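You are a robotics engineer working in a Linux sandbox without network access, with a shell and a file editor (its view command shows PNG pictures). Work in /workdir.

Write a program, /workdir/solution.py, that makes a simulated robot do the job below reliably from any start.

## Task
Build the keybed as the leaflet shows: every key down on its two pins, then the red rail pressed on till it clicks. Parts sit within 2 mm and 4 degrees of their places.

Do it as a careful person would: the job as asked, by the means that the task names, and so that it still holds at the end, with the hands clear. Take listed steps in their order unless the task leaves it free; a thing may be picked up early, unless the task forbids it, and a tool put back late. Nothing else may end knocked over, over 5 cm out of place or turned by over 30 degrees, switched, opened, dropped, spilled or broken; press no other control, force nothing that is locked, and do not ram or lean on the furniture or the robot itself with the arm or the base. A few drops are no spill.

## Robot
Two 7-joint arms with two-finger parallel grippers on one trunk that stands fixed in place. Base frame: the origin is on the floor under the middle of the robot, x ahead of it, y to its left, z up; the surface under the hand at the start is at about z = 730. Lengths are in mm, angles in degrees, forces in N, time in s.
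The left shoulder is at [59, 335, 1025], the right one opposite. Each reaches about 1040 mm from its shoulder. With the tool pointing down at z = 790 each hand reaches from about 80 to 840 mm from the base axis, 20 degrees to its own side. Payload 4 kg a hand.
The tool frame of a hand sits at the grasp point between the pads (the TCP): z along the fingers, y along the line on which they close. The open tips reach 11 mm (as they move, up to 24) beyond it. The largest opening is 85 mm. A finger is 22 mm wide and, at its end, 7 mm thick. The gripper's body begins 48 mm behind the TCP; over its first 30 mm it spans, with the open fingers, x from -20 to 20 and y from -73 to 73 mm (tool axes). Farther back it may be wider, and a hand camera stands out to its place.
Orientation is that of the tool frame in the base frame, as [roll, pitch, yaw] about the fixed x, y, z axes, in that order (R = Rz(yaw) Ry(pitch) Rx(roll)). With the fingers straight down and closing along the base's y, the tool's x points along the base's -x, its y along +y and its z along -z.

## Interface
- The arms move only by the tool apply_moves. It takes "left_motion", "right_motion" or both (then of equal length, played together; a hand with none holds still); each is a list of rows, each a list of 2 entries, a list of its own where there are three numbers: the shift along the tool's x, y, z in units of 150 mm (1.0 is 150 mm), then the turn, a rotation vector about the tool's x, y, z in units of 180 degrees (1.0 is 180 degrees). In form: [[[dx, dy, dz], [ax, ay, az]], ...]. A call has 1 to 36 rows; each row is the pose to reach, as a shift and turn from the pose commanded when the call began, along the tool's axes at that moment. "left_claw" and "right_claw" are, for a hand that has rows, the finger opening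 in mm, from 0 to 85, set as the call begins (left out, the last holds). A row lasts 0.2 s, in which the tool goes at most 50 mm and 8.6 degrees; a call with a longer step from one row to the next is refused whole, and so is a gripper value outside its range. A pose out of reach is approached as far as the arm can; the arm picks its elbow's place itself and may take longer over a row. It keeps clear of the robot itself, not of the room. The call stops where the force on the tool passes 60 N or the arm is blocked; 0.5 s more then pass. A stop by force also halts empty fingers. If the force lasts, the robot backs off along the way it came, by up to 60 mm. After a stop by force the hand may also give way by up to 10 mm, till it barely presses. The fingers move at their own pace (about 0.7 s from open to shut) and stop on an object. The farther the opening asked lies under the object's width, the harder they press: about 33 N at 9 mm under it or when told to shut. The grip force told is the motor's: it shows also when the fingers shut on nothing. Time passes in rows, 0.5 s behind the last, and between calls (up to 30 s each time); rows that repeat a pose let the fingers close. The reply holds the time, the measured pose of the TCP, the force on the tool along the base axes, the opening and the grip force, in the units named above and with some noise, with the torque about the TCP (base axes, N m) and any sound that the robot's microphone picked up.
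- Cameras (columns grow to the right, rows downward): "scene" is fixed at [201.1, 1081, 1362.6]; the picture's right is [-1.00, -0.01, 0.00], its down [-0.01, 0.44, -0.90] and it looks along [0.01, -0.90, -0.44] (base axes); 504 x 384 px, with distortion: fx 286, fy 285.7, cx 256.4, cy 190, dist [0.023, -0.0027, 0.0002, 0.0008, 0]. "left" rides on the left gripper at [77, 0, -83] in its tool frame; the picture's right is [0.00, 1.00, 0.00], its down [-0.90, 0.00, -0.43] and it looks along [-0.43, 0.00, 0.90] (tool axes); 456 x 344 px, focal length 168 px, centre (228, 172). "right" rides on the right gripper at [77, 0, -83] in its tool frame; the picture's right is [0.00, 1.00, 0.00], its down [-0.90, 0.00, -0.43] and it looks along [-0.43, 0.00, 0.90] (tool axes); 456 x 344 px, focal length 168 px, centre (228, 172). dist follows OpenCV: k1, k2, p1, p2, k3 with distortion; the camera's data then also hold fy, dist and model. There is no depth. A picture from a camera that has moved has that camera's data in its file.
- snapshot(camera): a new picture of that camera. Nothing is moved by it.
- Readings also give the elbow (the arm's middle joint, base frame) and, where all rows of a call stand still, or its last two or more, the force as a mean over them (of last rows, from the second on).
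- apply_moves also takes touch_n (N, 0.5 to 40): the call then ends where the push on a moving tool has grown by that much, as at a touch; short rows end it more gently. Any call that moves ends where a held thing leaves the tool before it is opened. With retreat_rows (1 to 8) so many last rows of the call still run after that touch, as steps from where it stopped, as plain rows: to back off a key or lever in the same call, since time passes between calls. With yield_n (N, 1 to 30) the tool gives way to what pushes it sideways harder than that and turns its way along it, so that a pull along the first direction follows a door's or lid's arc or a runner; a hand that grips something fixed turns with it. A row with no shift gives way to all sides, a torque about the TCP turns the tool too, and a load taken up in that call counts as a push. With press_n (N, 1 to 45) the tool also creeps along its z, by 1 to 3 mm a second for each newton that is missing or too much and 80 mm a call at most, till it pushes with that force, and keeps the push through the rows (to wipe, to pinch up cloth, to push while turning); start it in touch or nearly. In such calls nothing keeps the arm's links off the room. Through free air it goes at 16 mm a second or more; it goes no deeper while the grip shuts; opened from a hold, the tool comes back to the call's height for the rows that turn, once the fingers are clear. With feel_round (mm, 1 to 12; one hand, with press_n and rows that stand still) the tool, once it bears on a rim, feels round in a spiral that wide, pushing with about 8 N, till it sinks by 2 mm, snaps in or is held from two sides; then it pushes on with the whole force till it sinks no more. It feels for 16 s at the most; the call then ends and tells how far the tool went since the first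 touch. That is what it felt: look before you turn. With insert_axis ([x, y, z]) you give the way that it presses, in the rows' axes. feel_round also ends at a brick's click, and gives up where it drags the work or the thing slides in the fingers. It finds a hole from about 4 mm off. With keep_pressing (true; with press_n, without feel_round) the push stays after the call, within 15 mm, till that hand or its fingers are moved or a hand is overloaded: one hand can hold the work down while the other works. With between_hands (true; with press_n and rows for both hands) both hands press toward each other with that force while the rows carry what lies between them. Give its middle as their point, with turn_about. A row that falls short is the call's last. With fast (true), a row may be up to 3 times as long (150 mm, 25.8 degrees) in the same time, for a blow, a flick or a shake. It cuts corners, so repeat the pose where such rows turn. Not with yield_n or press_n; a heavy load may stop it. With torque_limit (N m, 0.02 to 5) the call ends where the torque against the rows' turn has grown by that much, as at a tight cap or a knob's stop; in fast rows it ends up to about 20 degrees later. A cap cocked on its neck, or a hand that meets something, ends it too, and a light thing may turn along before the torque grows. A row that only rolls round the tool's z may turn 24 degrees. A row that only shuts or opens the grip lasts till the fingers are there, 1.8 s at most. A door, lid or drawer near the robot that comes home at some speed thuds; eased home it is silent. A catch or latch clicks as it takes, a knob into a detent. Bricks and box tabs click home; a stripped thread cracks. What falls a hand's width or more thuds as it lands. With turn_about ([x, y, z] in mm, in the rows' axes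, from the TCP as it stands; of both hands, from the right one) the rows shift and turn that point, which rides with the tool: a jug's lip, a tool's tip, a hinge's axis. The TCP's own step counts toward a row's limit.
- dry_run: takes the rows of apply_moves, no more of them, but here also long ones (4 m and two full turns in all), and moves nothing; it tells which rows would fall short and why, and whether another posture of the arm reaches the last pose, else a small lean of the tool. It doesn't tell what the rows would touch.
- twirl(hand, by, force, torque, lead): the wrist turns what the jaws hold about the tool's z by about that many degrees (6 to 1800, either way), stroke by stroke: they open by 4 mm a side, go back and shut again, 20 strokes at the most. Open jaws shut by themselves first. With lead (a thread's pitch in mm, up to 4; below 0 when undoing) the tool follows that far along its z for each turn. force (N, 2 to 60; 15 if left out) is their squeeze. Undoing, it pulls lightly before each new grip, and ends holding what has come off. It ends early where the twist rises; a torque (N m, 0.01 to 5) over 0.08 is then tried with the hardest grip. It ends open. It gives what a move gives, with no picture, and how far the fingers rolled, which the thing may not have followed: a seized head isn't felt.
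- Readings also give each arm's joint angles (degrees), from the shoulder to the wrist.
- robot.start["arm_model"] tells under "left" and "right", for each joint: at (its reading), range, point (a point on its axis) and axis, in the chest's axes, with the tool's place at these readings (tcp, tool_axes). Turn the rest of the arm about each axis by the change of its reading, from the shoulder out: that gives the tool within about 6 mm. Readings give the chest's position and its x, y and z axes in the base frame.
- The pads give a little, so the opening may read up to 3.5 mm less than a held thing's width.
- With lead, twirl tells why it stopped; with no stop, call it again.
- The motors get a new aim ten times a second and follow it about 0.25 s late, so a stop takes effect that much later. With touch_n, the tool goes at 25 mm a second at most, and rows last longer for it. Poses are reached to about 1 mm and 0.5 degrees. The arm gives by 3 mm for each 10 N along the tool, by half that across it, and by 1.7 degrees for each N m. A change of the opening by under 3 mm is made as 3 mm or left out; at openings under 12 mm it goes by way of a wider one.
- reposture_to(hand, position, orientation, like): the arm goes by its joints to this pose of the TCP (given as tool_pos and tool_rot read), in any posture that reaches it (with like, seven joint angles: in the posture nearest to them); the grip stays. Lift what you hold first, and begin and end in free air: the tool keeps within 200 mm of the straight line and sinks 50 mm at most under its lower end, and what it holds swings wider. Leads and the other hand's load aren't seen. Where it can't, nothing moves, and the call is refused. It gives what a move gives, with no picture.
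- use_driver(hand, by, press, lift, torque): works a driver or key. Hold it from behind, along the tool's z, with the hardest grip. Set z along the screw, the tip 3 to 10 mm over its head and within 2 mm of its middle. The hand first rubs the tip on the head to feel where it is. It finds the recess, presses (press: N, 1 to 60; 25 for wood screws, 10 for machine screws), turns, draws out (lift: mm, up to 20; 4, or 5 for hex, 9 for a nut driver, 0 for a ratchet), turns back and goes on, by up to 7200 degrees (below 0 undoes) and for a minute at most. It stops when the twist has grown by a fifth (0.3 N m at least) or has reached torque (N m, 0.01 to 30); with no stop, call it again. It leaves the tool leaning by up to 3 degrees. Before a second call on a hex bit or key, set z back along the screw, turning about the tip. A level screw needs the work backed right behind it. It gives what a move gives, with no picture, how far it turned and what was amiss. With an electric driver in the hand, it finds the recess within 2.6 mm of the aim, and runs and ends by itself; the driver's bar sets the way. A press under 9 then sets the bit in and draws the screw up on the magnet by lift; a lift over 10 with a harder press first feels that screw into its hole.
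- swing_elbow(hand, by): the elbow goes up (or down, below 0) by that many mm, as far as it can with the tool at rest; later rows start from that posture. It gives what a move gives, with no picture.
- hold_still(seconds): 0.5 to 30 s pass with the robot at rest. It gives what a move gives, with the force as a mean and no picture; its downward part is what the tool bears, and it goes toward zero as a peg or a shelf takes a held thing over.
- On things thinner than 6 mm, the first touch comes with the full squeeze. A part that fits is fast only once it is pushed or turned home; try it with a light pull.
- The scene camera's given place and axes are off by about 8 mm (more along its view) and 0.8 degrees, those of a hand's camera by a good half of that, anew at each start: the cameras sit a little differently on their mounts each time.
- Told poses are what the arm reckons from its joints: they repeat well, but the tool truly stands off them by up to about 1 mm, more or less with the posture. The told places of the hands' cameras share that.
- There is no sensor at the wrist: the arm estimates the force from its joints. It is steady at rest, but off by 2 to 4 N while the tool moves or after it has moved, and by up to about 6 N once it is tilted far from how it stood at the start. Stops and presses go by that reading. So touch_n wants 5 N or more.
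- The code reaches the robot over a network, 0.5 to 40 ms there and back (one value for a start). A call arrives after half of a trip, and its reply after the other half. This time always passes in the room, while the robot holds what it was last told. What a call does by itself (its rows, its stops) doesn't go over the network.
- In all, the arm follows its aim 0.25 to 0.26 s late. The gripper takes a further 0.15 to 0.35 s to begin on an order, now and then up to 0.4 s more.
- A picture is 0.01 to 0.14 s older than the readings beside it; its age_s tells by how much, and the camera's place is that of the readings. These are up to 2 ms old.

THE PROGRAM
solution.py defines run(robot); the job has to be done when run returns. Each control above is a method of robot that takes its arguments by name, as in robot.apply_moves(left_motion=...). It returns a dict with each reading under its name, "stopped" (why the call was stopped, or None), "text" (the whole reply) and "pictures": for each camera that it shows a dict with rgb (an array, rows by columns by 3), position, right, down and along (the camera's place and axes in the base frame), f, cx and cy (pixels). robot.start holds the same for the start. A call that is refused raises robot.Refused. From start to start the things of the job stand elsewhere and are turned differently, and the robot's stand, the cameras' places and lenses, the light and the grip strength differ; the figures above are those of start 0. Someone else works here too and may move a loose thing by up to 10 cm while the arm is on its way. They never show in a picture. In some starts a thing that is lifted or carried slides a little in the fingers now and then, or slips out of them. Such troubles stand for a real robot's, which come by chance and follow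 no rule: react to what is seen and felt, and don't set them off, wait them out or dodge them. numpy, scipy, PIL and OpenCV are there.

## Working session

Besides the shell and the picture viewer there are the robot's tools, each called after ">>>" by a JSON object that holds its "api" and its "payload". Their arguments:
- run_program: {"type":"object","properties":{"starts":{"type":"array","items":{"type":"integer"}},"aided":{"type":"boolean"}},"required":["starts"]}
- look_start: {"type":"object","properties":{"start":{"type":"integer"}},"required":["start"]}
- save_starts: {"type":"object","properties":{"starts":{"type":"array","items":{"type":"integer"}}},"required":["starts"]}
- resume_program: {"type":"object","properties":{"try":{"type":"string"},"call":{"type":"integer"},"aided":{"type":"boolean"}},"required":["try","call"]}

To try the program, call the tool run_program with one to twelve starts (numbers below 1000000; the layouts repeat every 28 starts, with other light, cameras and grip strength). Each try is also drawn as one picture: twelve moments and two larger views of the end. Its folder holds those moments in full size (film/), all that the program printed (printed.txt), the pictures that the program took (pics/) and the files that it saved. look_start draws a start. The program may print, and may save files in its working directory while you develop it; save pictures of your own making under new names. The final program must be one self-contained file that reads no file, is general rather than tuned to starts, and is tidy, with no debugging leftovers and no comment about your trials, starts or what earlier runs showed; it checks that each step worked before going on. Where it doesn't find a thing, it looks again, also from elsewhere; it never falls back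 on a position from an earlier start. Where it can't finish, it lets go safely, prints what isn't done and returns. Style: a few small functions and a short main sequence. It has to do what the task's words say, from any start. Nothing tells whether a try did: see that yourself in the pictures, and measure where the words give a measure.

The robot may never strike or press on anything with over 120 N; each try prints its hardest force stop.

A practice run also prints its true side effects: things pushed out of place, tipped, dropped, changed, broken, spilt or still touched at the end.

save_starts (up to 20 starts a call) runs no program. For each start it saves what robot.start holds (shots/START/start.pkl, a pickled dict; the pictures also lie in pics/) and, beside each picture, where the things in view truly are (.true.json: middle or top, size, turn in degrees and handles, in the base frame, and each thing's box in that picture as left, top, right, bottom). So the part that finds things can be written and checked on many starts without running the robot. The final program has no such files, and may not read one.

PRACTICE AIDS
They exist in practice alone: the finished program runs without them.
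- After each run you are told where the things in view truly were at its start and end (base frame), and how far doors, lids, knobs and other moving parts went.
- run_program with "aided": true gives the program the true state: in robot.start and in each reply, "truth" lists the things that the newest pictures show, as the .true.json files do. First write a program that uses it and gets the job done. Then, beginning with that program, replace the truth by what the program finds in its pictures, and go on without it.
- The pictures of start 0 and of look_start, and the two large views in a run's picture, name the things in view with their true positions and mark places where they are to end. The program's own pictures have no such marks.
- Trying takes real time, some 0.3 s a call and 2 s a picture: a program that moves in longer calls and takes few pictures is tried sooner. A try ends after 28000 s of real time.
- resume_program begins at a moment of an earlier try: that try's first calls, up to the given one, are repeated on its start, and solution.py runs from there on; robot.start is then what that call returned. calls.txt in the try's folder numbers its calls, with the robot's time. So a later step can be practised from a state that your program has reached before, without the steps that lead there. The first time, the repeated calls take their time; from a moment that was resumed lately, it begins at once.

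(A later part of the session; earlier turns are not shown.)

>>> {"api": "run_program", "payload": {"starts": [84,88,94,96,98,99,101,107,109,111,93,102]}}

```text
start 84: the program ran to its end; ended at 959 s after 462 calls; force stops 0; side effects: none; picture: runs/025_start84/film.png
truly, at the start (base frame, mm): keybed frame middle [656.0, 8.0, 747.0], turned -86.0 degrees; low c piano key middle [475.0, -10.0, 738.0], turned -84.0 degrees; black piano key middle [529.0, 271.0, 744.0], turned -87.0 degrees; d piano key middle [602.0, 310.0, 738.0], turned -92.0 degrees; black piano key middle [621.0, -304.0, 744.0], turned -107.0 degrees; e piano key middle [482.0, -78.0, 738.0], turned 90.0 degrees; f piano key middle [477.0, 35.0, 738.0], turned -90.0 degrees; black piano key middle [630.0, 178.0, 744.0], turned -78.0 degrees; g piano key middle [419.0, -197.0, 738.0], turned -141.0 degrees; black piano key middle [755.0, 246.0, 744.0], turned 59.0 degrees; a piano key middle [434.0, 210.0, 738.0], turned -6.0 degrees; black piano key middle [488.0, 355.0, 744.0], turned -35.0 degrees; b piano key middle [464.0, -292.0, 738.0], turned -87.0 degrees; high c piano key middle [467.0, 97.0, 738.0], turned -97.0 degrees; key rail middle [631.0, -215.0, 739.0], turned -1.0 degrees; brown mailer left inner wall middle [495.0, -351.0, 731.0], turned to -0.0 degrees (shut 90.0, open 0.0)
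truly, at the end (base frame, mm): keybed frame middle [656.0, 8.0, 747.0], turned -87.0 degrees; low c piano key middle [654.0, 90.0, 751.0], turned -87.0 degrees; black piano key middle [681.0, 54.0, 757.0], turned -87.0 degrees; d piano key middle [656.0, 67.0, 751.0], turned -87.0 degrees; black piano key middle [683.0, 12.0, 757.0], turned -87.0 degrees; e piano key middle [657.0, 43.0, 751.0], turned -87.0 degrees; f piano key middle [658.0, 20.0, 751.0], turned -87.0 degrees; black piano key middle [679.0, 82.0, 757.0], turned -86.0 degrees; g piano key middle [660.0, -4.0, 751.0], turned -86.0 degrees; black piano key middle [686.0, -41.0, 757.0], turned -87.0 degrees; a piano key middle [661.0, -27.0, 751.0], turned -87.0 degrees; black piano key middle [685.0, -14.0, 757.0], turned -86.0 degrees; b piano key middle [663.0, -51.0, 751.0], turned -87.0 degrees; high c piano key middle [664.0, -74.0, 751.0], turned -87.0 degrees; key rail middle [720.0, 12.0, 763.0], turned -87.0 degrees; claw arm middle [455.0, 451.0, 759.0], turned -75.0 degrees
truly, parts that move: brown mailer left inner wall turns from 90 (shut) to 0 (open) degrees: -0 at the start, -0 to -0 on the way, -0 at the end; brown mailer front wall turns from 90 (shut) to 0 (open) degrees: 0 at the start, 0 to 0 on the way, 0 at the end; brown mailer left back ear turns from 90 (shut) to 0 (open) degrees: 0 at the start, 0 to 0 on the way, 0 at the end; brown mailer left lid wing turns from 90 (shut) to 0 (open) degrees: 0 at the start, 0 to 0 on the way, 0 at the end; brown mailer left front ear turns from 90 (shut) to 0 (open) degrees: -0 at the start, -0 to -0 on the way, -0 at the end; brown mailer left outer wall turns from 90 (shut) to 0 (open) degrees: -0 at the start, -0 to -0 on the way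, -0 at the end; brown mailer tuck flap turns from 90 (shut) to 0 (open) degrees: -0 at the start, -0 to -0 on the way, -0 at the end
Trying again: the C4 key is not in the fingers
Trying again: the right arm was stopped on its way

start 88: the program ran to its end; ended at 782 s after 385 calls; force stops 0; side effects: none; picture: runs/025_start88/film.png
truly, at the start (base frame, mm): keybed frame middle [649.0, 10.0, 747.0], turned -90.0 degrees; low c piano key middle [461.0, -51.0, 738.0], turned -95.0 degrees; black piano key middle [432.0, 228.0, 744.0], turned -83.0 degrees; d piano key middle [467.0, 102.0, 738.0], turned -91.0 degrees; black piano key middle [468.0, -304.0, 744.0], turned -169.0 degrees; e piano key middle [443.0, -175.0, 738.0], turned -87.0 degrees; f piano key middle [468.0, 0.0, 738.0], turned -84.0 degrees; black piano key middle [725.0, 184.0, 744.0], turned 82.0 degrees; g piano key middle [600.0, -297.0, 738.0], turned 137.0 degrees; black piano key middle [487.0, 303.0, 744.0], turned 56.0 degrees; a piano key middle [487.0, 163.0, 738.0], turned -90.0 degrees; black piano key middle [663.0, 249.0, 744.0], turned 69.0 degrees; b piano key middle [462.0, -130.0, 738.0], turned -89.0 degrees; high c piano key middle [475.0, 55.0, 738.0], turned -85.0 degrees; key rail middle [735.0, -297.0, 739.0], turned -82.0 degrees; claw arm middle [455.0, 401.0, 759.0], turned -75.0 degrees
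truly, at the end (base frame, mm): keybed frame middle [649.0, 10.0, 747.0], turned -90.0 degrees; low c piano key middle [652.0, 92.0, 751.0], turned -90.0 degrees; black piano key middle [677.0, -13.0, 757.0], turned -90.0 degrees; d piano key middle [652.0, 69.0, 751.0], turned -89.0 degrees; black piano key middle [677.0, 14.0, 757.0], turned -90.0 degrees; e piano key middle [652.0, 45.0, 751.0], turned -89.0 degrees; f piano key middle [652.0, 22.0, 751.0], turned -90.0 degrees; black piano key middle [677.0, -40.0, 757.0], turned -90.0 degrees; g piano key middle [652.0, -1.0, 751.0], turned -90.0 degrees; black piano key middle [677.0, 55.0, 757.0], turned -89.0 degrees; a piano key middle [653.0, -25.0, 751.0], turned -90.0 degrees; black piano key middle [676.0, 83.0, 757.0], turned -90.0 degrees; b piano key middle [653.0, -49.0, 751.0], turned -89.0 degrees; high c piano key middle [652.0, -72.0, 751.0], turned -89.0 degrees; key rail middle [713.0, 11.0, 763.0], turned 90.0 degrees; brown mailer left front ear middle [425.0, -474.0, 731.0], turned to -0.0 degrees (shut 90.0, open 0.0)
truly, parts that move: brown mailer left front ear turns from 90 (shut) to 0 (open) degrees: -0 at the start, -0 to -0 on the way, -0 at the end; brown mailer left inner wall turns from 90 (shut) to 0 (open) degrees: -0 at the start, -0 to -0 on the way, -0 at the end; brown mailer left lid wing turns from 90 (shut) to 0 (open) degrees: 0 at the start, 0 to 0 on the way, 0 at the end; brown mailer left back ear turns from 90 (shut) to 0 (open) degrees: 0 at the start, 0 to 0 on the way, 0 at the end; brown mailer left wall top turns from 90 (shut) to 0 (open) degrees: -0 at the start, -0 to -0 on the way, -0 at the end; brown mailer front wall turns from 90 (shut) to 0 (open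) degrees: 0 at the start, 0 to 0 on the way, 0 at the end; brown mailer left outer wall turns from 90 (shut) to 0 (open) degrees: -0 at the start, -0 to -0 on the way, -0 at the end; brown mailer tuck flap turns from 90 (shut) to 0 (open) degrees: -0 at the start, -0 to -0 on the way, -0 at the end
Trying again: the G key is not where it was

start 94: the program ran to its end; ended at 896 s after 438 calls; force stops 0; side effects: none; picture: runs/025_start94/film.png
truly, at the start (base frame, mm): keybed frame middle [689.0, -105.0, 747.0], turned 90.0 degrees; low c piano key middle [457.0, -100.0, 738.0], turned -91.0 degrees; black piano key middle [584.0, 76.0, 744.0], turned 169.0 degrees; d piano key middle [442.0, 139.0, 738.0], turned 88.0 degrees; black piano key middle [442.0, -363.0, 744.0], turned 86.0 degrees; e piano key middle [427.0, -264.0, 738.0], turned -165.0 degrees; f piano key middle [448.0, -45.0, 738.0], turned -81.0 degrees; black piano key middle [755.0, 90.0, 744.0], turned 114.0 degrees; g piano key middle [701.0, -384.0, 738.0], turned -31.0 degrees; black piano key middle [723.0, 157.0, 744.0], turned 85.0 degrees; a piano key middle [499.0, 240.0, 738.0], turned 133.0 degrees; black piano key middle [508.0, 20.0, 744.0], turned -104.0 degrees; b piano key middle [507.0, -157.0, 738.0], turned -98.0 degrees; high c piano key middle [542.0, -263.0, 738.0], turned -177.0 degrees; key rail middle [693.0, -277.0, 739.0], turned 180.0 degrees; bent model leg middle [566.0, 335.0, 769.0], turned -70.0 degrees
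truly, at the end (base frame, mm): keybed frame middle [688.0, -106.0, 747.0], turned 90.0 degrees; low c piano key middle [685.0, -188.0, 751.0], turned 90.0 degrees; black piano key middle [661.0, -150.0, 757.0], turned 90.0 degrees; d piano key middle [685.0, -164.0, 751.0], turned 90.0 degrees; black piano key middle [660.0, -109.0, 757.0], turned 90.0 degrees; e piano key middle [685.0, -141.0, 751.0], turned 90.0 degrees; f piano key middle [684.0, -117.0, 751.0], turned 90.0 degrees; black piano key middle [660.0, -56.0, 757.0], turned 90.0 degrees; g piano key middle [685.0, -94.0, 751.0], turned 90.0 degrees; black piano key middle [660.0, -83.0, 757.0], turned 90.0 degrees; a piano key middle [684.0, -70.0, 751.0], turned 90.0 degrees; black piano key middle [661.0, -178.0, 757.0], turned 90.0 degrees; b piano key middle [684.0, -47.0, 751.0], turned 90.0 degrees; high c piano key middle [685.0, -23.0, 751.0], turned 90.0 degrees; key rail middle [624.0, -106.0, 763.0], turned -90.0 degrees; brown mailer left front ear middle [425.0, -524.0, 731.0], turned to -0.0 degrees (shut 90.0, open 0.0)
truly, parts that move: brown mailer left front ear turns from 90 (shut) to 0 (open) degrees: -0 at the start, -0 to -0 on the way, -0 at the end; brown mailer left inner wall turns from 90 (shut) to 0 (open) degrees: -0 at the start, -0 to -0 on the way, -0 at the end; brown mailer left lid wing turns from 90 (shut) to 0 (open) degrees: 0 at the start, 0 to 0 on the way, 0 at the end; brown mailer tuck flap turns from 90 (shut) to 0 (open) degrees: -0 at the start, -0 to -0 on the way, -0 at the end; brown mailer left outer wall turns from 90 (shut) to 0 (open) degrees: -0 at the start, -0 to -0 on the way, -0 at the end; brown mailer left wall top turns from 90 (shut)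 to 0 (open) degrees: -0 at the start, -0 to -0 on the way, -0 at the end
Trying again: the D key is not where it was
Trying again: the right arm was stopped on its way

start 96: the program ran to its end; ended at 702 s after 345 calls; force stops 0; side effects: none; picture: runs/025_start96/film.png
truly, at the start (base frame, mm): keybed frame middle [659.0, -163.0, 747.0], turned -98.0 degrees; low c piano key middle [453.0, -189.0, 738.0], turned -89.0 degrees; black piano key middle [524.0, 148.0, 744.0], turned -49.0 degrees; d piano key middle [514.0, 21.0, 738.0], turned -101.0 degrees; black piano key middle [488.0, -392.0, 744.0], turned 146.0 degrees; e piano key middle [467.0, -251.0, 738.0], turned -104.0 degrees; f piano key middle [439.0, -108.0, 738.0], turned -68.0 degrees; black piano key middle [640.0, 212.0, 744.0], turned 100.0 degrees; g piano key middle [602.0, -324.0, 738.0], turned 86.0 degrees; black piano key middle [657.0, 25.0, 744.0], turned -107.0 degrees; a piano key middle [474.0, 82.0, 738.0], turned 97.0 degrees; black piano key middle [755.0, 147.0, 744.0], turned -72.0 degrees; b piano key middle [365.0, -312.0, 738.0], turned 177.0 degrees; high c piano key middle [469.0, -38.0, 738.0], turned -90.0 degrees; key rail middle [657.0, -428.0, 739.0], turned -149.0 degrees; bent model leg middle [566.0, 285.0, 769.0], turned -70.0 degrees
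truly, at the end (base frame, mm): keybed frame middle [659.0, -163.0, 747.0], turned -98.0 degrees; low c piano key middle [675.0, -82.0, 751.0], turned -98.0 degrees; d piano key middle [671.0, -105.0, 751.0], turned -98.0 degrees; e piano key middle [668.0, -128.0, 751.0], turned -98.0 degrees; f piano key middle [664.0, -152.0, 751.0], turned -99.0 degrees; black piano key middle [679.0, -216.0, 757.0], turned -98.0 degrees; g piano key middle [661.0, -175.0, 751.0], turned -98.0 degrees; a piano key middle [657.0, -198.0, 751.0], turned -98.0 degrees; b piano key middle [654.0, -222.0, 751.0], turned -98.0 degrees; high c piano key middle [651.0, -245.0, 751.0], turned -99.0 degrees; key rail middle [723.0, -172.0, 763.0], turned -98.0 degrees; model hip block middle [465.0, 440.0, 742.0], turned -78.0 degrees; brown mailer left front ear middle [425.0, -574.0, 731.0], turned to -0.0 degrees (shut 90.0, open 0.0); brown mailer left inner wall middle [495.0, -500.0, 731.0], turned to -0.0 degrees (shut 90.0, open 0.0); brown mailer left wall top middle [495.0, -530.0, 731.0], turned to -0.0 degrees (shut 90.0, open 0.0); brown mailer left outer wall middle [495.0, -561.0, 731.0], turned to -0.0 degrees (shut 90.0, open 0.0)
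truly, parts that move: brown mailer left inner wall turns from 90 (shut) to 0 (open) degrees: -0 at the start, -0 to -0 on the way, -0 at the end; brown mailer left lid wing turns from 90 (shut) to 0 (open) degrees: 0 at the start, 0 to 0 on the way, 0 at the end; brown mailer left wall top turns from 90 (shut) to 0 (open) degrees: -0 at the start, -0 to -0 on the way, -0 at the end; brown mailer left front ear turns from 90 (shut) to 0 (open) degrees: -0 at the start, -0 to -0 on the way, -0 at the end; brown mailer left outer wall turns from 90 (shut) to 0 (open) degrees: -0 at the start, -0 to -0 on the way, -0 at the end; brown mailer left back ear turns from 90 (shut) to 0 (open) degrees: 0 at the start, 0 to 0 on the way, 0 at the end

start 98: the program ran to its end; ended at 698 s after 337 calls; force stops 0; side effects: none; picture: runs/025_start98/film.png
truly, at the start (base frame, mm): keybed frame middle [663.0, -46.0, 747.0], turned 8.0 degrees; low c piano key middle [459.0, -106.0, 738.0], turned -87.0 degrees; black piano key middle [496.0, 146.0, 744.0], turned -85.0 degrees; d piano key middle [615.0, -234.0, 738.0], turned -81.0 degrees; black piano key middle [434.0, -369.0, 744.0], turned 12.0 degrees; e piano key middle [451.0, -208.0, 738.0], turned -91.0 degrees; f piano key middle [457.0, -43.0, 738.0], turned -95.0 degrees; black piano key middle [681.0, 90.0, 744.0], turned 64.0 degrees; g piano key middle [481.0, -298.0, 738.0], turned -91.0 degrees; black piano key middle [600.0, 206.0, 744.0], turned -65.0 degrees; a piano key middle [375.0, 103.0, 738.0], turned 164.0 degrees; black piano key middle [487.0, 213.0, 744.0], turned 130.0 degrees; b piano key middle [459.0, -162.0, 738.0], turned -84.0 degrees; high c piano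 key middle [529.0, 88.0, 738.0], turned -97.0 degrees; key rail middle [629.0, -350.0, 739.0], turned 173.0 degrees; bent model leg middle [566.0, 335.0, 769.0], turned -70.0 degrees
truly, at the end (base frame, mm): keybed frame middle [663.0, -46.0, 747.0], turned 8.0 degrees; low c piano key middle [582.0, -55.0, 751.0], turned 8.0 degrees; black piano key middle [588.0, -29.0, 757.0], turned 8.0 degrees; d piano key middle [605.0, -51.0, 751.0], turned 8.0 degrees; black piano key middle [656.0, -19.0, 757.0], turned 8.0 degrees; e piano key middle [628.0, -47.0, 751.0], turned 8.0 degrees; f piano key middle [651.0, -44.0, 751.0], turned 8.0 degrees; black piano key middle [616.0, -24.0, 757.0], turned 8.0 degrees; g piano key middle [675.0, -41.0, 751.0], turned 8.0 degrees; black piano key middle [683.0, -15.0, 757.0], turned 8.0 degrees; a piano key middle [698.0, -38.0, 751.0], turned 8.0 degrees; black piano key middle [710.0, -11.0, 757.0], turned 8.0 degrees; b piano key middle [722.0, -35.0, 751.0], turned 8.0 degrees; high c piano key middle [745.0, -31.0, 751.0], turned 8.0 degrees; key rail middle [655.0, 18.0, 763.0], turned -172.0 degrees; brown mailer left front ear middle [425.0, -524.0, 731.0], turned to -0.0 degrees (shut 90.0, open 0.0)
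truly, parts that move: brown mailer left front ear turns from 90 (shut) to 0 (open) degrees: -0 at the start, -0 to -0 on the way, -0 at the end; brown mailer left inner wall turns from 90 (shut) to 0 (open) degrees: -0 at the start, -0 to -0 on the way, -0 at the end; brown mailer left lid wing turns from 90 (shut) to 0 (open) degrees: 0 at the start, 0 to 0 on the way, 0 at the end

start 99: the program ran to its end; ended at 819 s after 389 calls; force stops 0; side effects: none; picture: runs/025_start99/film.png
truly, at the start (base frame, mm): keybed frame middle [693.0, -117.0, 747.0], turned 90.0 degrees; low c piano key middle [509.0, -60.0, 738.0], turned -91.0 degrees; black piano key middle [603.0, 193.0, 744.0], turned -68.0 degrees; d piano key middle [675.0, 139.0, 738.0], turned -91.0 degrees; black piano key middle [537.0, -316.0, 744.0], turned -86.0 degrees; e piano key middle [509.0, -160.0, 738.0], turned -87.0 degrees; f piano key middle [525.0, 6.0, 738.0], turned -83.0 degrees; black piano key middle [675.0, 251.0, 744.0], turned -78.0 degrees; g piano key middle [492.0, -236.0, 738.0], turned -87.0 degrees; black piano key middle [707.0, 59.0, 744.0], turned -108.0 degrees; a piano key middle [587.0, 302.0, 738.0], turned -92.0 degrees; black piano key middle [744.0, 181.0, 744.0], turned -82.0 degrees; b piano key middle [510.0, -102.0, 738.0], turned -89.0 degrees; high c piano key middle [490.0, 63.0, 738.0], turned -100.0 degrees; key rail middle [716.0, -350.0, 739.0], turned -52.0 degrees; claw arm middle [505.0, 401.0, 759.0], turned -75.0 degrees
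truly, at the end (base frame, mm): keybed frame middle [692.0, -118.0, 747.0], turned 89.0 degrees; black piano key middle [665.0, -67.0, 757.0], turned 89.0 degrees; high c piano key middle [690.0, -35.0, 751.0], turned 89.0 degrees; key rail middle [628.0, -116.0, 763.0], turned 89.0 degrees; brown mailer left front ear middle [475.0, -474.0, 731.0], turned to -0.0 degrees (shut 90.0, open 0.0); brown mailer front wall middle [474.0, -565.0, 731.0], turned to 0.0 degrees (shut 90.0, open 0.0); claw arm middle [505.0, 401.0, 759.0], turned -75.0 degrees; model hip block middle [515.0, 540.0, 742.0], turned -78.0 degrees; brown mailer left outer wall middle [545.0, -461.0, 731.0], turned to -0.0 degrees (shut 90.0, open 0.0); brown mailer left wall top middle [545.0, -430.0, 731.0], turned to -0.0 degrees (shut 90.0, open 0.0); brown mailer right front ear middle [475.0, -656.0, 731.0], turned to -0.0 degrees (shut 90.0, open 0.0); brown mailer left inner wall middle [545.0, -400.0, 731.0], turned to -0.0 degrees (shut 90.0, open 0.0); brown mailer middle [545.0, -565.0, 731.0], turned -90.0 degrees; bent model leg middle [616.0, 385.0, 769.0], turned -70.0 degrees; brown mailer left back ear middle [615.0, -474.0, 731.0], turned to 0.0 degrees (shut 90.0, open 0.0); brown mailer right outer wall middle [545.0, -668.0, 731.0], turned to -0.0 degrees (shut 90.0, open 0.0)
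truly, parts that move: brown mailer left front ear turns from 90 (shut) to 0 (open) degrees: -0 at the start, -0 to -0 on the way, -0 at the end; brown mailer left inner wall turns from 90 (shut) to 0 (open) degrees: -0 at the start, -0 to -0 on the way, -0 at the end; brown mailer left back ear turns from 90 (shut) to 0 (open) degrees: 0 at the start, 0 to 0 on the way, 0 at the end; brown mailer left lid wing turns from 90 (shut) to 0 (open) degrees: 0 at the start, 0 to 0 on the way, 0 at the end; brown mailer left outer wall turns from 90 (shut) to 0 (open) degrees: -0 at the start, -0 to -0 on the way, -0 at the end; brown mailer left wall top turns from 90 (shut) to 0 (open) degrees: -0 at the start, -0 to -0 on the way, -0 at the end; brown mailer front wall turns from 90 (shut) to 0 (open) degrees: 0 at the start, 0 to 0 on the way, 0 at the end; brown mailer right front ear turns from 90 (shut) to 0 (open) degrees: -0 at the start, -0 to -0 on the way, -0 at the end

start 101: the program ran to its end; ended at 797 s after 385 calls; force stops 0; side effects: none; picture: runs/025_start101/film.png
truly, at the start (base frame, mm): keybed frame middle [635.0, -211.0, 747.0], turned -95.0 degrees; low c piano key middle [457.0, -133.0, 738.0], turned -78.0 degrees; black piano key middle [439.0, 193.0, 744.0], turned -8.0 degrees; d piano key middle [459.0, 0.0, 738.0], turned -89.0 degrees; black piano key middle [399.0, -456.0, 744.0], turned -155.0 degrees; e piano key middle [459.0, -260.0, 738.0], turned -87.0 degrees; f piano key middle [673.0, 3.0, 738.0], turned -151.0 degrees; black piano key middle [360.0, -107.0, 744.0], turned -173.0 degrees; g piano key middle [458.0, -355.0, 738.0], turned -109.0 degrees; black piano key middle [612.0,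 184.0, 744.0], turned 140.0 degrees; a piano key middle [501.0, 50.0, 738.0], turned -100.0 degrees; black piano key middle [513.0, 125.0, 744.0], turned -55.0 degrees; b piano key middle [442.0, -196.0, 738.0], turned -89.0 degrees; high c piano key middle [458.0, -48.0, 738.0], turned -82.0 degrees; key rail middle [668.0, -453.0, 739.0], turned 127.0 degrees; bent model leg middle [566.0, 285.0, 769.0], turned -70.0 degrees
truly, at the end (base frame, mm): keybed frame middle [635.0, -211.0, 747.0], turned -95.0 degrees; low c piano key middle [645.0, -129.0, 751.0], turned -95.0 degrees; d piano key middle [644.0, -152.0, 751.0], turned -95.0 degrees; e piano key middle [642.0, -176.0, 751.0], turned -96.0 degrees; f piano key middle [639.0, -199.0, 751.0], turned -95.0 degrees; black piano key middle [660.0, -237.0, 757.0], turned -95.0 degrees; black piano key middle [658.0, -263.0, 757.0], turned -96.0 degrees; high c piano key middle [630.0, -293.0, 751.0], turned -95.0 degrees; key rail middle [699.0, -217.0, 763.0], turned -95.0 degrees; model hip block middle [465.0, 440.0, 742.0], turned -78.0 degrees; brown mailer left front ear middle [425.0, -574.0, 731.0], turned to -0.0 degrees (shut 90.0, open 0.0); brown mailer left inner wall middle [495.0, -500.0, 731.0], turned to -0.0 degrees (shut 90.0, open 0.0); brown mailer left wall top middle [495.0, -530.0, 731.0], turned to -0.0 degrees (shut 90.0, open 0.0); brown mailer left outer wall middle [495.0, -561.0, 731.0], turned to -0.0 degrees (shut 90.0, open 0.0); claw arm middle [455.0, 301.0, 759.0], turned -75.0 degrees; brown mailer front wall middle [424.0, -665.0, 731.0], turned to 0.0 degrees (shut 90.0, open 0.0)
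truly, parts that move: brown mailer left inner wall turns from 90 (shut) to 0 (open) degrees: -0 at the start, -0 to -0 on the way, -0 at the end; brown mailer left lid wing turns from 90 (shut) to 0 (open) degrees: 0 at the start, 0 to 0 on the way, 0 at the end; brown mailer left wall top turns from 90 (shut) to 0 (open) degrees: -0 at the start, -0 to -0 on the way, -0 at the end; brown mailer left front ear turns from 90 (shut) to 0 (open) degrees: -0 at the start, -0 to -0 on the way, -0 at the end; brown mailer front wall turns from 90 (shut) to 0 (open) degrees: 0 at the start, 0 to 0 on the way, 0 at the end; brown mailer left outer wall turns from 90 (shut) to 0 (open) degrees: -0 at the start, -0 to -0 on the way, -0 at the end; brown mailer left back ear turns from 90 (shut) to 0 (open) degrees: 0 at the start, 0 to 0 on the way, 0 at the end; brown mailer tuck flap turns from 90 (shut) to 0 (open) degrees: -0 at the start, -0 to -0 on the way, -0 at the end
Trying again: the black key is not in the fingers

start 107: the program ran to its end; ended at 1051 s after 484 calls; force stops 0; side effects: none; picture: runs/025_start107/film.png
truly, at the start (base frame, mm): keybed frame middle [663.0, -81.0, 747.0], turned -85.0 degrees; low c piano key middle [449.0, -72.0, 738.0], turned -87.0 degrees; black piano key middle [663.0, 222.0, 744.0], turned 77.0 degrees; d piano key middle [449.0, 37.0, 738.0], turned -84.0 degrees; black piano key middle [429.0, -331.0, 744.0], turned -29.0 degrees; e piano key middle [458.0, -204.0, 738.0], turned -89.0 degrees; f piano key middle [668.0, -296.0, 738.0], turned 88.0 degrees; black piano key middle [543.0, 189.0, 744.0], turned 79.0 degrees; g piano key middle [532.0, -296.0, 738.0], turned 35.0 degrees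; black piano key middle [643.0, 141.0, 744.0], turned -117.0 degrees; a piano key middle [446.0, 197.0, 738.0], turned -18.0 degrees; black piano key middle [706.0, 74.0, 744.0], turned 90.0 degrees; b piano key middle [484.0, -144.0, 738.0], turned -85.0 degrees; high c piano key middle [433.0, -26.0, 738.0], turned -86.0 degrees; key rail middle [583.0, -393.0, 739.0], turned 177.0 degrees; bent model leg middle [566.0, 335.0, 769.0], turned -70.0 degrees
truly, at the end (base frame, mm): keybed frame middle [663.0, -81.0, 747.0], turned -85.0 degrees; low c piano key middle [659.0, 1.0, 751.0], turned -85.0 degrees; black piano key middle [692.0, -102.0, 757.0], turned -85.0 degrees; d piano key middle [661.0, -23.0, 751.0], turned -85.0 degrees; black piano key middle [690.0, -76.0, 757.0], turned -85.0 degrees; e piano key middle [663.0, -46.0, 751.0], turned -85.0 degrees; f piano key middle [665.0, -69.0, 751.0], turned -85.0 degrees; black piano key middle [684.0, -6.0, 757.0], turned -85.0 degrees; g piano key middle [667.0, -93.0, 751.0], turned -85.0 degrees; black piano key middle [687.0, -35.0, 757.0], turned -85.0 degrees; a piano key middle [669.0, -116.0, 751.0], turned -85.0 degrees; black piano key middle [695.0, -128.0, 757.0], turned -85.0 degrees; b piano key middle [672.0, -140.0, 751.0], turned -85.0 degrees; high c piano key middle [674.0, -163.0, 751.0], turned -85.0 degrees; key rail middle [726.0, -75.0, 763.0], turned 95.0 degrees; brown mailer left front ear middle [425.0, -524.0, 731.0], turned to -0.0 degrees (shut 90.0, open 0.0)
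truly, parts that move: brown mailer left front ear turns from 90 (shut) to 0 (open) degrees: -0 at the start, -0 to -0 on the way, -0 at the end; brown mailer left inner wall turns from 90 (shut) to 0 (open) degrees: -0 at the start, -0 to -0 on the way, -0 at the end; brown mailer left lid wing turns from 90 (shut) to 0 (open) degrees: 0 at the start, 0 to 0 on the way, 0 at the end; brown mailer front wall turns from 90 (shut) to 0 (open) degrees: 0 at the start, 0 to 0 on the way, 0 at the end; brown mailer left wall top turns from 90 (shut) to 0 (open) degrees: -0 at the start, -0 to -0 on the way, -0 at the end
Trying again: the frame is not where it was
Trying again: the left arm was stopped on its way

start 109: the program ran to its end; ended at 824 s after 399 calls; force stops 0; side effects: none; picture: runs/025_start109/film.png
truly, at the start (base frame, mm): keybed frame middle [623.0, -81.0, 747.0], turned -89.0 degrees; low c piano key middle [443.0, -153.0, 738.0], turned -88.0 degrees; black piano key middle [575.0, 262.0, 744.0], turned 88.0 degrees; d piano key middle [451.0, 43.0, 738.0], turned -85.0 degrees; black piano key middle [394.0, -407.0, 744.0], turned 172.0 degrees; e piano key middle [459.0, -196.0, 738.0], turned -88.0 degrees; f piano key middle [440.0, -69.0, 738.0], turned -85.0 degrees; black piano key middle [633.0, 116.0, 744.0], turned 8.0 degrees; g piano key middle [519.0, -265.0, 738.0], turned -106.0 degrees; black piano key middle [427.0, 192.0, 744.0], turned -87.0 degrees; a piano key middle [461.0, 123.0, 738.0], turned -88.0 degrees; black piano key middle [714.0, 148.0, 744.0], turned -53.0 degrees; b piano key middle [489.0, -380.0, 738.0], turned -69.0 degrees; high c piano key middle [448.0, -2.0, 738.0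], turned -88.0 degrees; key rail middle [688.0, -358.0, 739.0], turned 60.0 degrees; brown mailer left inner wall middle [495.0, -451.0, 731.0], turned to -0.0 degrees (shut 90.0, open 0.0)
truly, at the end (base frame, mm): keybed frame middle [623.0, -82.0, 747.0], turned -90.0 degrees; low c piano key middle [626.0, 0.0, 751.0], turned -90.0 degrees; black piano key middle [651.0, -79.0, 757.0], turned -90.0 degrees; d piano key middle [626.0, -23.0, 751.0], turned -90.0 degrees; black piano key middle [651.0, -105.0, 757.0], turned -90.0 degrees; e piano key middle [627.0, -46.0, 751.0], turned -90.0 degrees; f piano key middle [627.0, -70.0, 751.0], turned -90.0 degrees; black piano key middle [651.0, -132.0, 757.0], turned -90.0 degrees; g piano key middle [627.0, -93.0, 751.0], turned -90.0 degrees; black piano key middle [651.0, -37.0, 757.0], turned -90.0 degrees; a piano key middle [627.0, -117.0, 751.0], turned -90.0 degrees; black piano key middle [651.0, -9.0, 757.0], turned -89.0 degrees; b piano key middle [627.0, -140.0, 751.0], turned -90.0 degrees; high c piano key middle [627.0, -164.0, 751.0], turned -89.0 degrees; key rail middle [687.0, -82.0, 763.0], turned 90.0 degrees; brown mailer left front ear middle [425.0, -524.0, 731.0], turned to -0.0 degrees (shut 90.0, open 0.0)
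truly, parts that move: brown mailer left inner wall turns from 90 (shut) to 0 (open) degrees: -0 at the start, -0 to -0 on the way, -0 at the end; brown mailer left front ear turns from 90 (shut) to 0 (open) degrees: -0 at the start, -0 to -0 on the way, -0 at the end; brown mailer left lid wing turns from 90 (shut) to 0 (open) degrees: 0 at the start, 0 to 0 on the way, 0 at the end; brown mailer front wall turns from 90 (shut) to 0 (open) degrees: 0 at the start, 0 to 0 on the way, 0 at the end
Trying again: the F key is not in the fingers

start 111: the program ran to its end; ended at 1239 s after 591 calls; force stops 0; side effects: none; picture: runs/025_start111/film.png
truly, at the start (base frame, mm): keybed frame middle [764.0, -244.0, 747.0], turned -174.0 degrees; low c piano key middle [809.0, -18.0, 738.0], turned 169.0 degrees; black piano key middle [681.0, 10.0, 744.0], turned 5.0 degrees; d piano key middle [541.0, 4.0, 738.0], turned -88.0 degrees; black piano key middle [556.0, -269.0, 744.0], turned -94.0 degrees; e piano key middle [726.0, -466.0, 738.0], turned -82.0 degrees; f piano key middle [609.0, -120.0, 738.0], turned -94.0 degrees; black piano key middle [670.0, 102.0, 744.0], turned 59.0 degrees; g piano key middle [555.0, -313.0, 738.0], turned -93.0 degrees; black piano key middle [671.0, 198.0, 744.0], turned 24.0 degrees; a piano key middle [547.0, 94.0, 738.0], turned -71.0 degrees; black piano key middle [788.0, 162.0, 744.0], turned 44.0 degrees; b piano key middle [560.0, -216.0, 738.0], turned -95.0 degrees; high c piano key middle [547.0, -53.0, 738.0], turned -93.0 degrees; key rail middle [718.0, -385.0, 739.0], turned -2.0 degrees; claw arm middle [555.0, 301.0, 759.0], turned -75.0 degrees
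truly, at the end (base frame, mm): keybed frame middle [654.0, -244.0, 747.0], turned -174.0 degrees; low c piano key middle [736.0, -238.0, 751.0], turned -174.0 degrees; black piano key middle [702.0, -266.0, 757.0], turned -173.0 degrees; d piano key middle [713.0, -240.0, 751.0], turned -173.0 degrees; black piano key middle [729.0, -263.0, 757.0], turned -174.0 degrees; e piano key middle [689.0, -243.0, 751.0], turned -173.0 degrees; f piano key middle [666.0, -246.0, 751.0], turned -174.0 degrees; black piano key middle [660.0, -270.0, 757.0], turned -174.0 degrees; g piano key middle [642.0, -248.0, 751.0], turned -173.0 degrees; black piano key middle [634.0, -273.0, 757.0], turned -174.0 degrees; a piano key middle [619.0, -251.0, 751.0], turned -174.0 degrees; black piano key middle [607.0, -277.0, 757.0], turned -174.0 degrees; b piano key middle [596.0, -253.0, 751.0], turned -174.0 degrees; high c piano key middle [573.0, -256.0, 751.0], turned -173.0 degrees; key rail middle [661.0, -307.0, 763.0], turned 6.0 degrees; brown mailer left front ear middle [525.0, -574.0, 731.0], turned to -0.0 degrees (shut 90.0, open 0.0)
truly, parts that move: brown mailer left inner wall turns from 90 (shut) to 0 (open) degrees: -0 at the start, -0 to -0 on the way, -0 at the end; brown mailer left front ear turns from 90 (shut) to 0 (open) degrees: -0 at the start, -0 to -0 on the way, -0 at the end; brown mailer left back ear turns from 90 (shut) to 0 (open) degrees: 0 at the start, 0 to 0 on the way, 0 at the end; brown mailer left lid wing turns from 90 (shut) to 0 (open) degrees: 0 at the start, 0 to 0 on the way, 0 at the end
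Trying again: the left arm was stopped on its way
Trying again: the right arm was stopped on its way

start 93: the program ran to its end; ended at 899 s after 439 calls; force stops 0; side effects: none; picture: runs/025_start93/film.png
truly, at the start (base frame, mm): keybed frame middle [730.0, -160.0, 747.0], turned -89.0 degrees; low c piano key middle [513.0, -157.0, 738.0], turned -92.0 degrees; black piano key middle [595.0, 157.0, 744.0], turned 138.0 degrees; d piano key middle [456.0, -4.0, 738.0], turned 167.0 degrees; black piano key middle [444.0, -467.0, 744.0], turned 22.0 degrees; e piano key middle [543.0, -306.0, 738.0], turned -104.0 degrees; f piano key middle [494.0, -106.0, 738.0], turned -93.0 degrees; black piano key middle [591.0, -25.0, 744.0], turned 112.0 degrees; g piano key middle [563.0, -376.0, 738.0], turned 84.0 degrees; black piano key middle [445.0, 181.0, 744.0], turned -19.0 degrees; a piano key middle [501.0, 194.0, 738.0], turned 6.0 degrees; black piano key middle [757.0, 83.0, 744.0], turned 37.0 degrees; b piano key middle [551.0, -207.0, 738.0], turned -100.0 degrees; high c piano key middle [720.0, 168.0, 738.0], turned -81.0 degrees; key rail middle [730.0, -414.0, 739.0], turned 103.0 degrees; claw arm middle [505.0, 301.0, 759.0], turned -75.0 degrees
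truly, at the end (base frame, mm): keybed frame middle [697.0, -182.0, 747.0], turned -92.0 degrees; low c piano key middle [704.0, -100.0, 751.0], turned -92.0 degrees; d piano key middle [703.0, -123.0, 751.0], turned -92.0 degrees; black piano key middle [727.0, -111.0, 757.0], turned -92.0 degrees; e piano key middle [702.0, -147.0, 751.0], turned -92.0 degrees; f piano key middle [701.0, -170.0, 751.0], turned -93.0 degrees; g piano key middle [700.0, -194.0, 751.0], turned -92.0 degrees; black piano key middle [727.0, -138.0, 757.0], turned -92.0 degrees; black piano key middle [722.0, -233.0, 757.0], turned -93.0 degrees; b piano key middle [698.0, -241.0, 751.0], turned -92.0 degrees; high c piano key middle [697.0, -264.0, 751.0], turned -92.0 degrees; key rail middle [761.0, -185.0, 763.0], turned -92.0 degrees; brown mailer left front ear middle [475.0, -574.0, 731.0], turned to -0.0 degrees (shut 90.0, open 0.0); model hip block middle [515.0, 440.0, 742.0], turned -78.0 degrees; brown mailer left inner wall middle [545.0, -501.0, 731.0], turned to -0.0 degrees (shut 90.0, open 0.0); brown mailer left wall top middle [545.0, -531.0, 731.0], turned to -0.0 degrees (shut 90.0, open 0.0)
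truly, parts that move: brown mailer left front ear turns from 90 (shut) to 0 (open) degrees: -0 at the start, -0 to -0 on the way, -0 at the end; brown mailer left inner wall turns from 90 (shut) to 0 (open) degrees: -0 at the start, -0 to -0 on the way, -0 at the end; brown mailer left lid wing turns from 90 (shut) to 0 (open) degrees: 0 at the start, 0 to 0 on the way, 0 at the end; brown mailer left outer wall turns from 90 (shut) to 0 (open) degrees: -0 at the start, -0 to -0 on the way, -0 at the end; brown mailer left wall top turns from 90 (shut) to 0 (open) degrees: -0 at the start, -0 to -0 on the way, -0 at the end; brown mailer left back ear turns from 90 (shut) to 0 (open) degrees: 0 at the start, 0 to 0 on the way, 0 at the end
Trying again: the C4 key is not in the fingers

start 102: the program ran to its end; ended at 960 s after 463 calls; force stops 0; side effects: none; picture: runs/025_start102/film.png
truly, at the start (base frame, mm): keybed frame middle [737.0, -13.0, 747.0], turned -80.0 degrees; low c piano key middle [514.0, -66.0, 738.0], turned -75.0 degrees; black piano key middle [549.0, 45.0, 744.0], turned 99.0 degrees; d piano key middle [514.0, 100.0, 738.0], turned -83.0 degrees; black piano key middle [488.0, -304.0, 744.0], turned 38.0 degrees; e piano key middle [534.0, -141.0, 738.0], turned -102.0 degrees; f piano key middle [531.0, -1.0, 738.0], turned -87.0 degrees; black piano key middle [537.0, 289.0, 744.0], turned 138.0 degrees; g piano key middle [500.0, -218.0, 738.0], turned -89.0 degrees; black piano key middle [683.0, 240.0, 744.0], turned 91.0 degrees; a piano key middle [495.0, 179.0, 738.0], turned -108.0 degrees; black piano key middle [604.0, 234.0, 744.0], turned -175.0 degrees; b piano key middle [775.0,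 -252.0, 738.0], turned 0.0 degrees; high c piano key middle [781.0, 245.0, 738.0], turned -23.0 degrees; key rail middle [634.0, -304.0, 739.0], turned 75.0 degrees; brown mailer left inner wall middle [545.0, -401.0, 731.0], turned to -0.0 degrees (shut 90.0, open 0.0)
truly, at the end (base frame, mm): keybed frame middle [715.0, -8.0, 747.0], turned -76.0 degrees; low c piano key middle [698.0, 72.0, 751.0], turned -76.0 degrees; black piano key middle [748.0, -25.0, 757.0], turned -76.0 degrees; d piano key middle [704.0, 49.0, 751.0], turned -76.0 degrees; black piano key middle [741.0, 1.0, 757.0], turned -75.0 degrees; e piano key middle [710.0, 26.0, 751.0], turned -76.0 degrees; f piano key middle [716.0, 4.0, 751.0], turned -76.0 degrees; black piano key middle [732.0, 41.0, 757.0], turned -76.0 degrees; g piano key middle [721.0, -19.0, 751.0], turned -76.0 degrees; black piano key middle [754.0, -51.0, 757.0], turned -76.0 degrees; a piano key middle [727.0, -42.0, 751.0], turned -76.0 degrees; black piano key middle [724.0, 68.0, 757.0], turned -76.0 degrees; b piano key middle [732.0, -65.0, 751.0], turned -76.0 degrees; high c piano key middle [738.0, -88.0, 751.0], turned -76.0 degrees; key rail middle [777.0, 7.0, 763.0], turned 104.0 degrees; brown mailer left front ear middle [475.0, -474.0, 731.0], turned to -0.0 degrees (shut 90.0, open 0.0)
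truly, parts that move: brown mailer left inner wall turns from 90 (shut) to 0 (open) degrees: -0 at the start, -0 to -0 on the way, -0 at the end; brown mailer left front ear turns from 90 (shut) to 0 (open) degrees: -0 at the start, -0 to -0 on the way, -0 at the end; brown mailer left lid wing turns from 90 (shut) to 0 (open) degrees: 0 at the start, 0 to 0 on the way, 0 at the end; brown mailer left wall top turns from 90 (shut) to 0 (open) degrees: -0 at the start, -0 to -0 on the way, -0 at the end
Trying again: the E key is not in the fingers
```

```bash
cd /workdir; python summ.py 025
```

```text
start101 h -0.3..-0.1 xy sd [0.3 0.2] 268:!black the black key is not in the fingers; 350:miss black 14.4; felt-0.0; felt2.3; 377:snap; P33:0.0
start102 h -0.6..0.0 xy sd [0.4 0.2] 109:!E the E key is not in the fingers; felt3.2; 455:snap; P33:0.1
start107 h -0.9..-0.3 xy sd [0.4 0.3] 168:miss A 9.3; felt3.0; 288:!black the frame is not where it was; 354:miss black 13.2; felt1.8; 371:!black SLIP; felt4.4; felt3.8; 476:snap; P33:-0.4
start109 h -0.3..-0.1 xy sd [0.3 0.3] 117:!F the F key is not in the fingers; felt1.6?; 391:snap; P33:0.1
start111 h -0.3..0.1 xy sd [0.3 0.4] 337:!black SLIP; 394:HANDOVER; 463:!black SLIP; felt3.7; 584:snap; P33:0.3
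start84 h -0.5..0.1 xy sd [0.2 0.3] 196:!C4 the C4 key is not in the fingers; 334:!black SLIP; felt2.5; 455:snap; P33:0.5
start88 h -1.0..-0.2 xy sd [0.3 0.4] 132:!G the G key is not where it was; felt4.5; 378:snap; P33:-0.3
start93 h -0.5..-0.2 xy sd [0.4 0.2] 216:!C4 the C4 key is not in the fingers; felt2.0; 432:snap; P33:-0.1
start94 h -0.7..0.1 xy sd [0.3 0.4] 73:!D the D key is not where it was; 284:!black SLIP; 363:miss black 17.2; felt0.3; felt1.7; 431:snap; P33:0.3
start96 h -0.3..-0.1 xy sd [0.3 0.2] 311:miss black 12.4; felt1.7; felt1.7?; 338:snap; P33:0.1
start98 h -0.6..0.4 xy sd [0.2 0.3] felt3.1; 330:snap; P33:-0.1
start99 h -0.6..0.2 xy sd [0.4 0.3] 355:miss black 14.1; felt0.4; felt1.2?; 382:snap; P33:0.2
```

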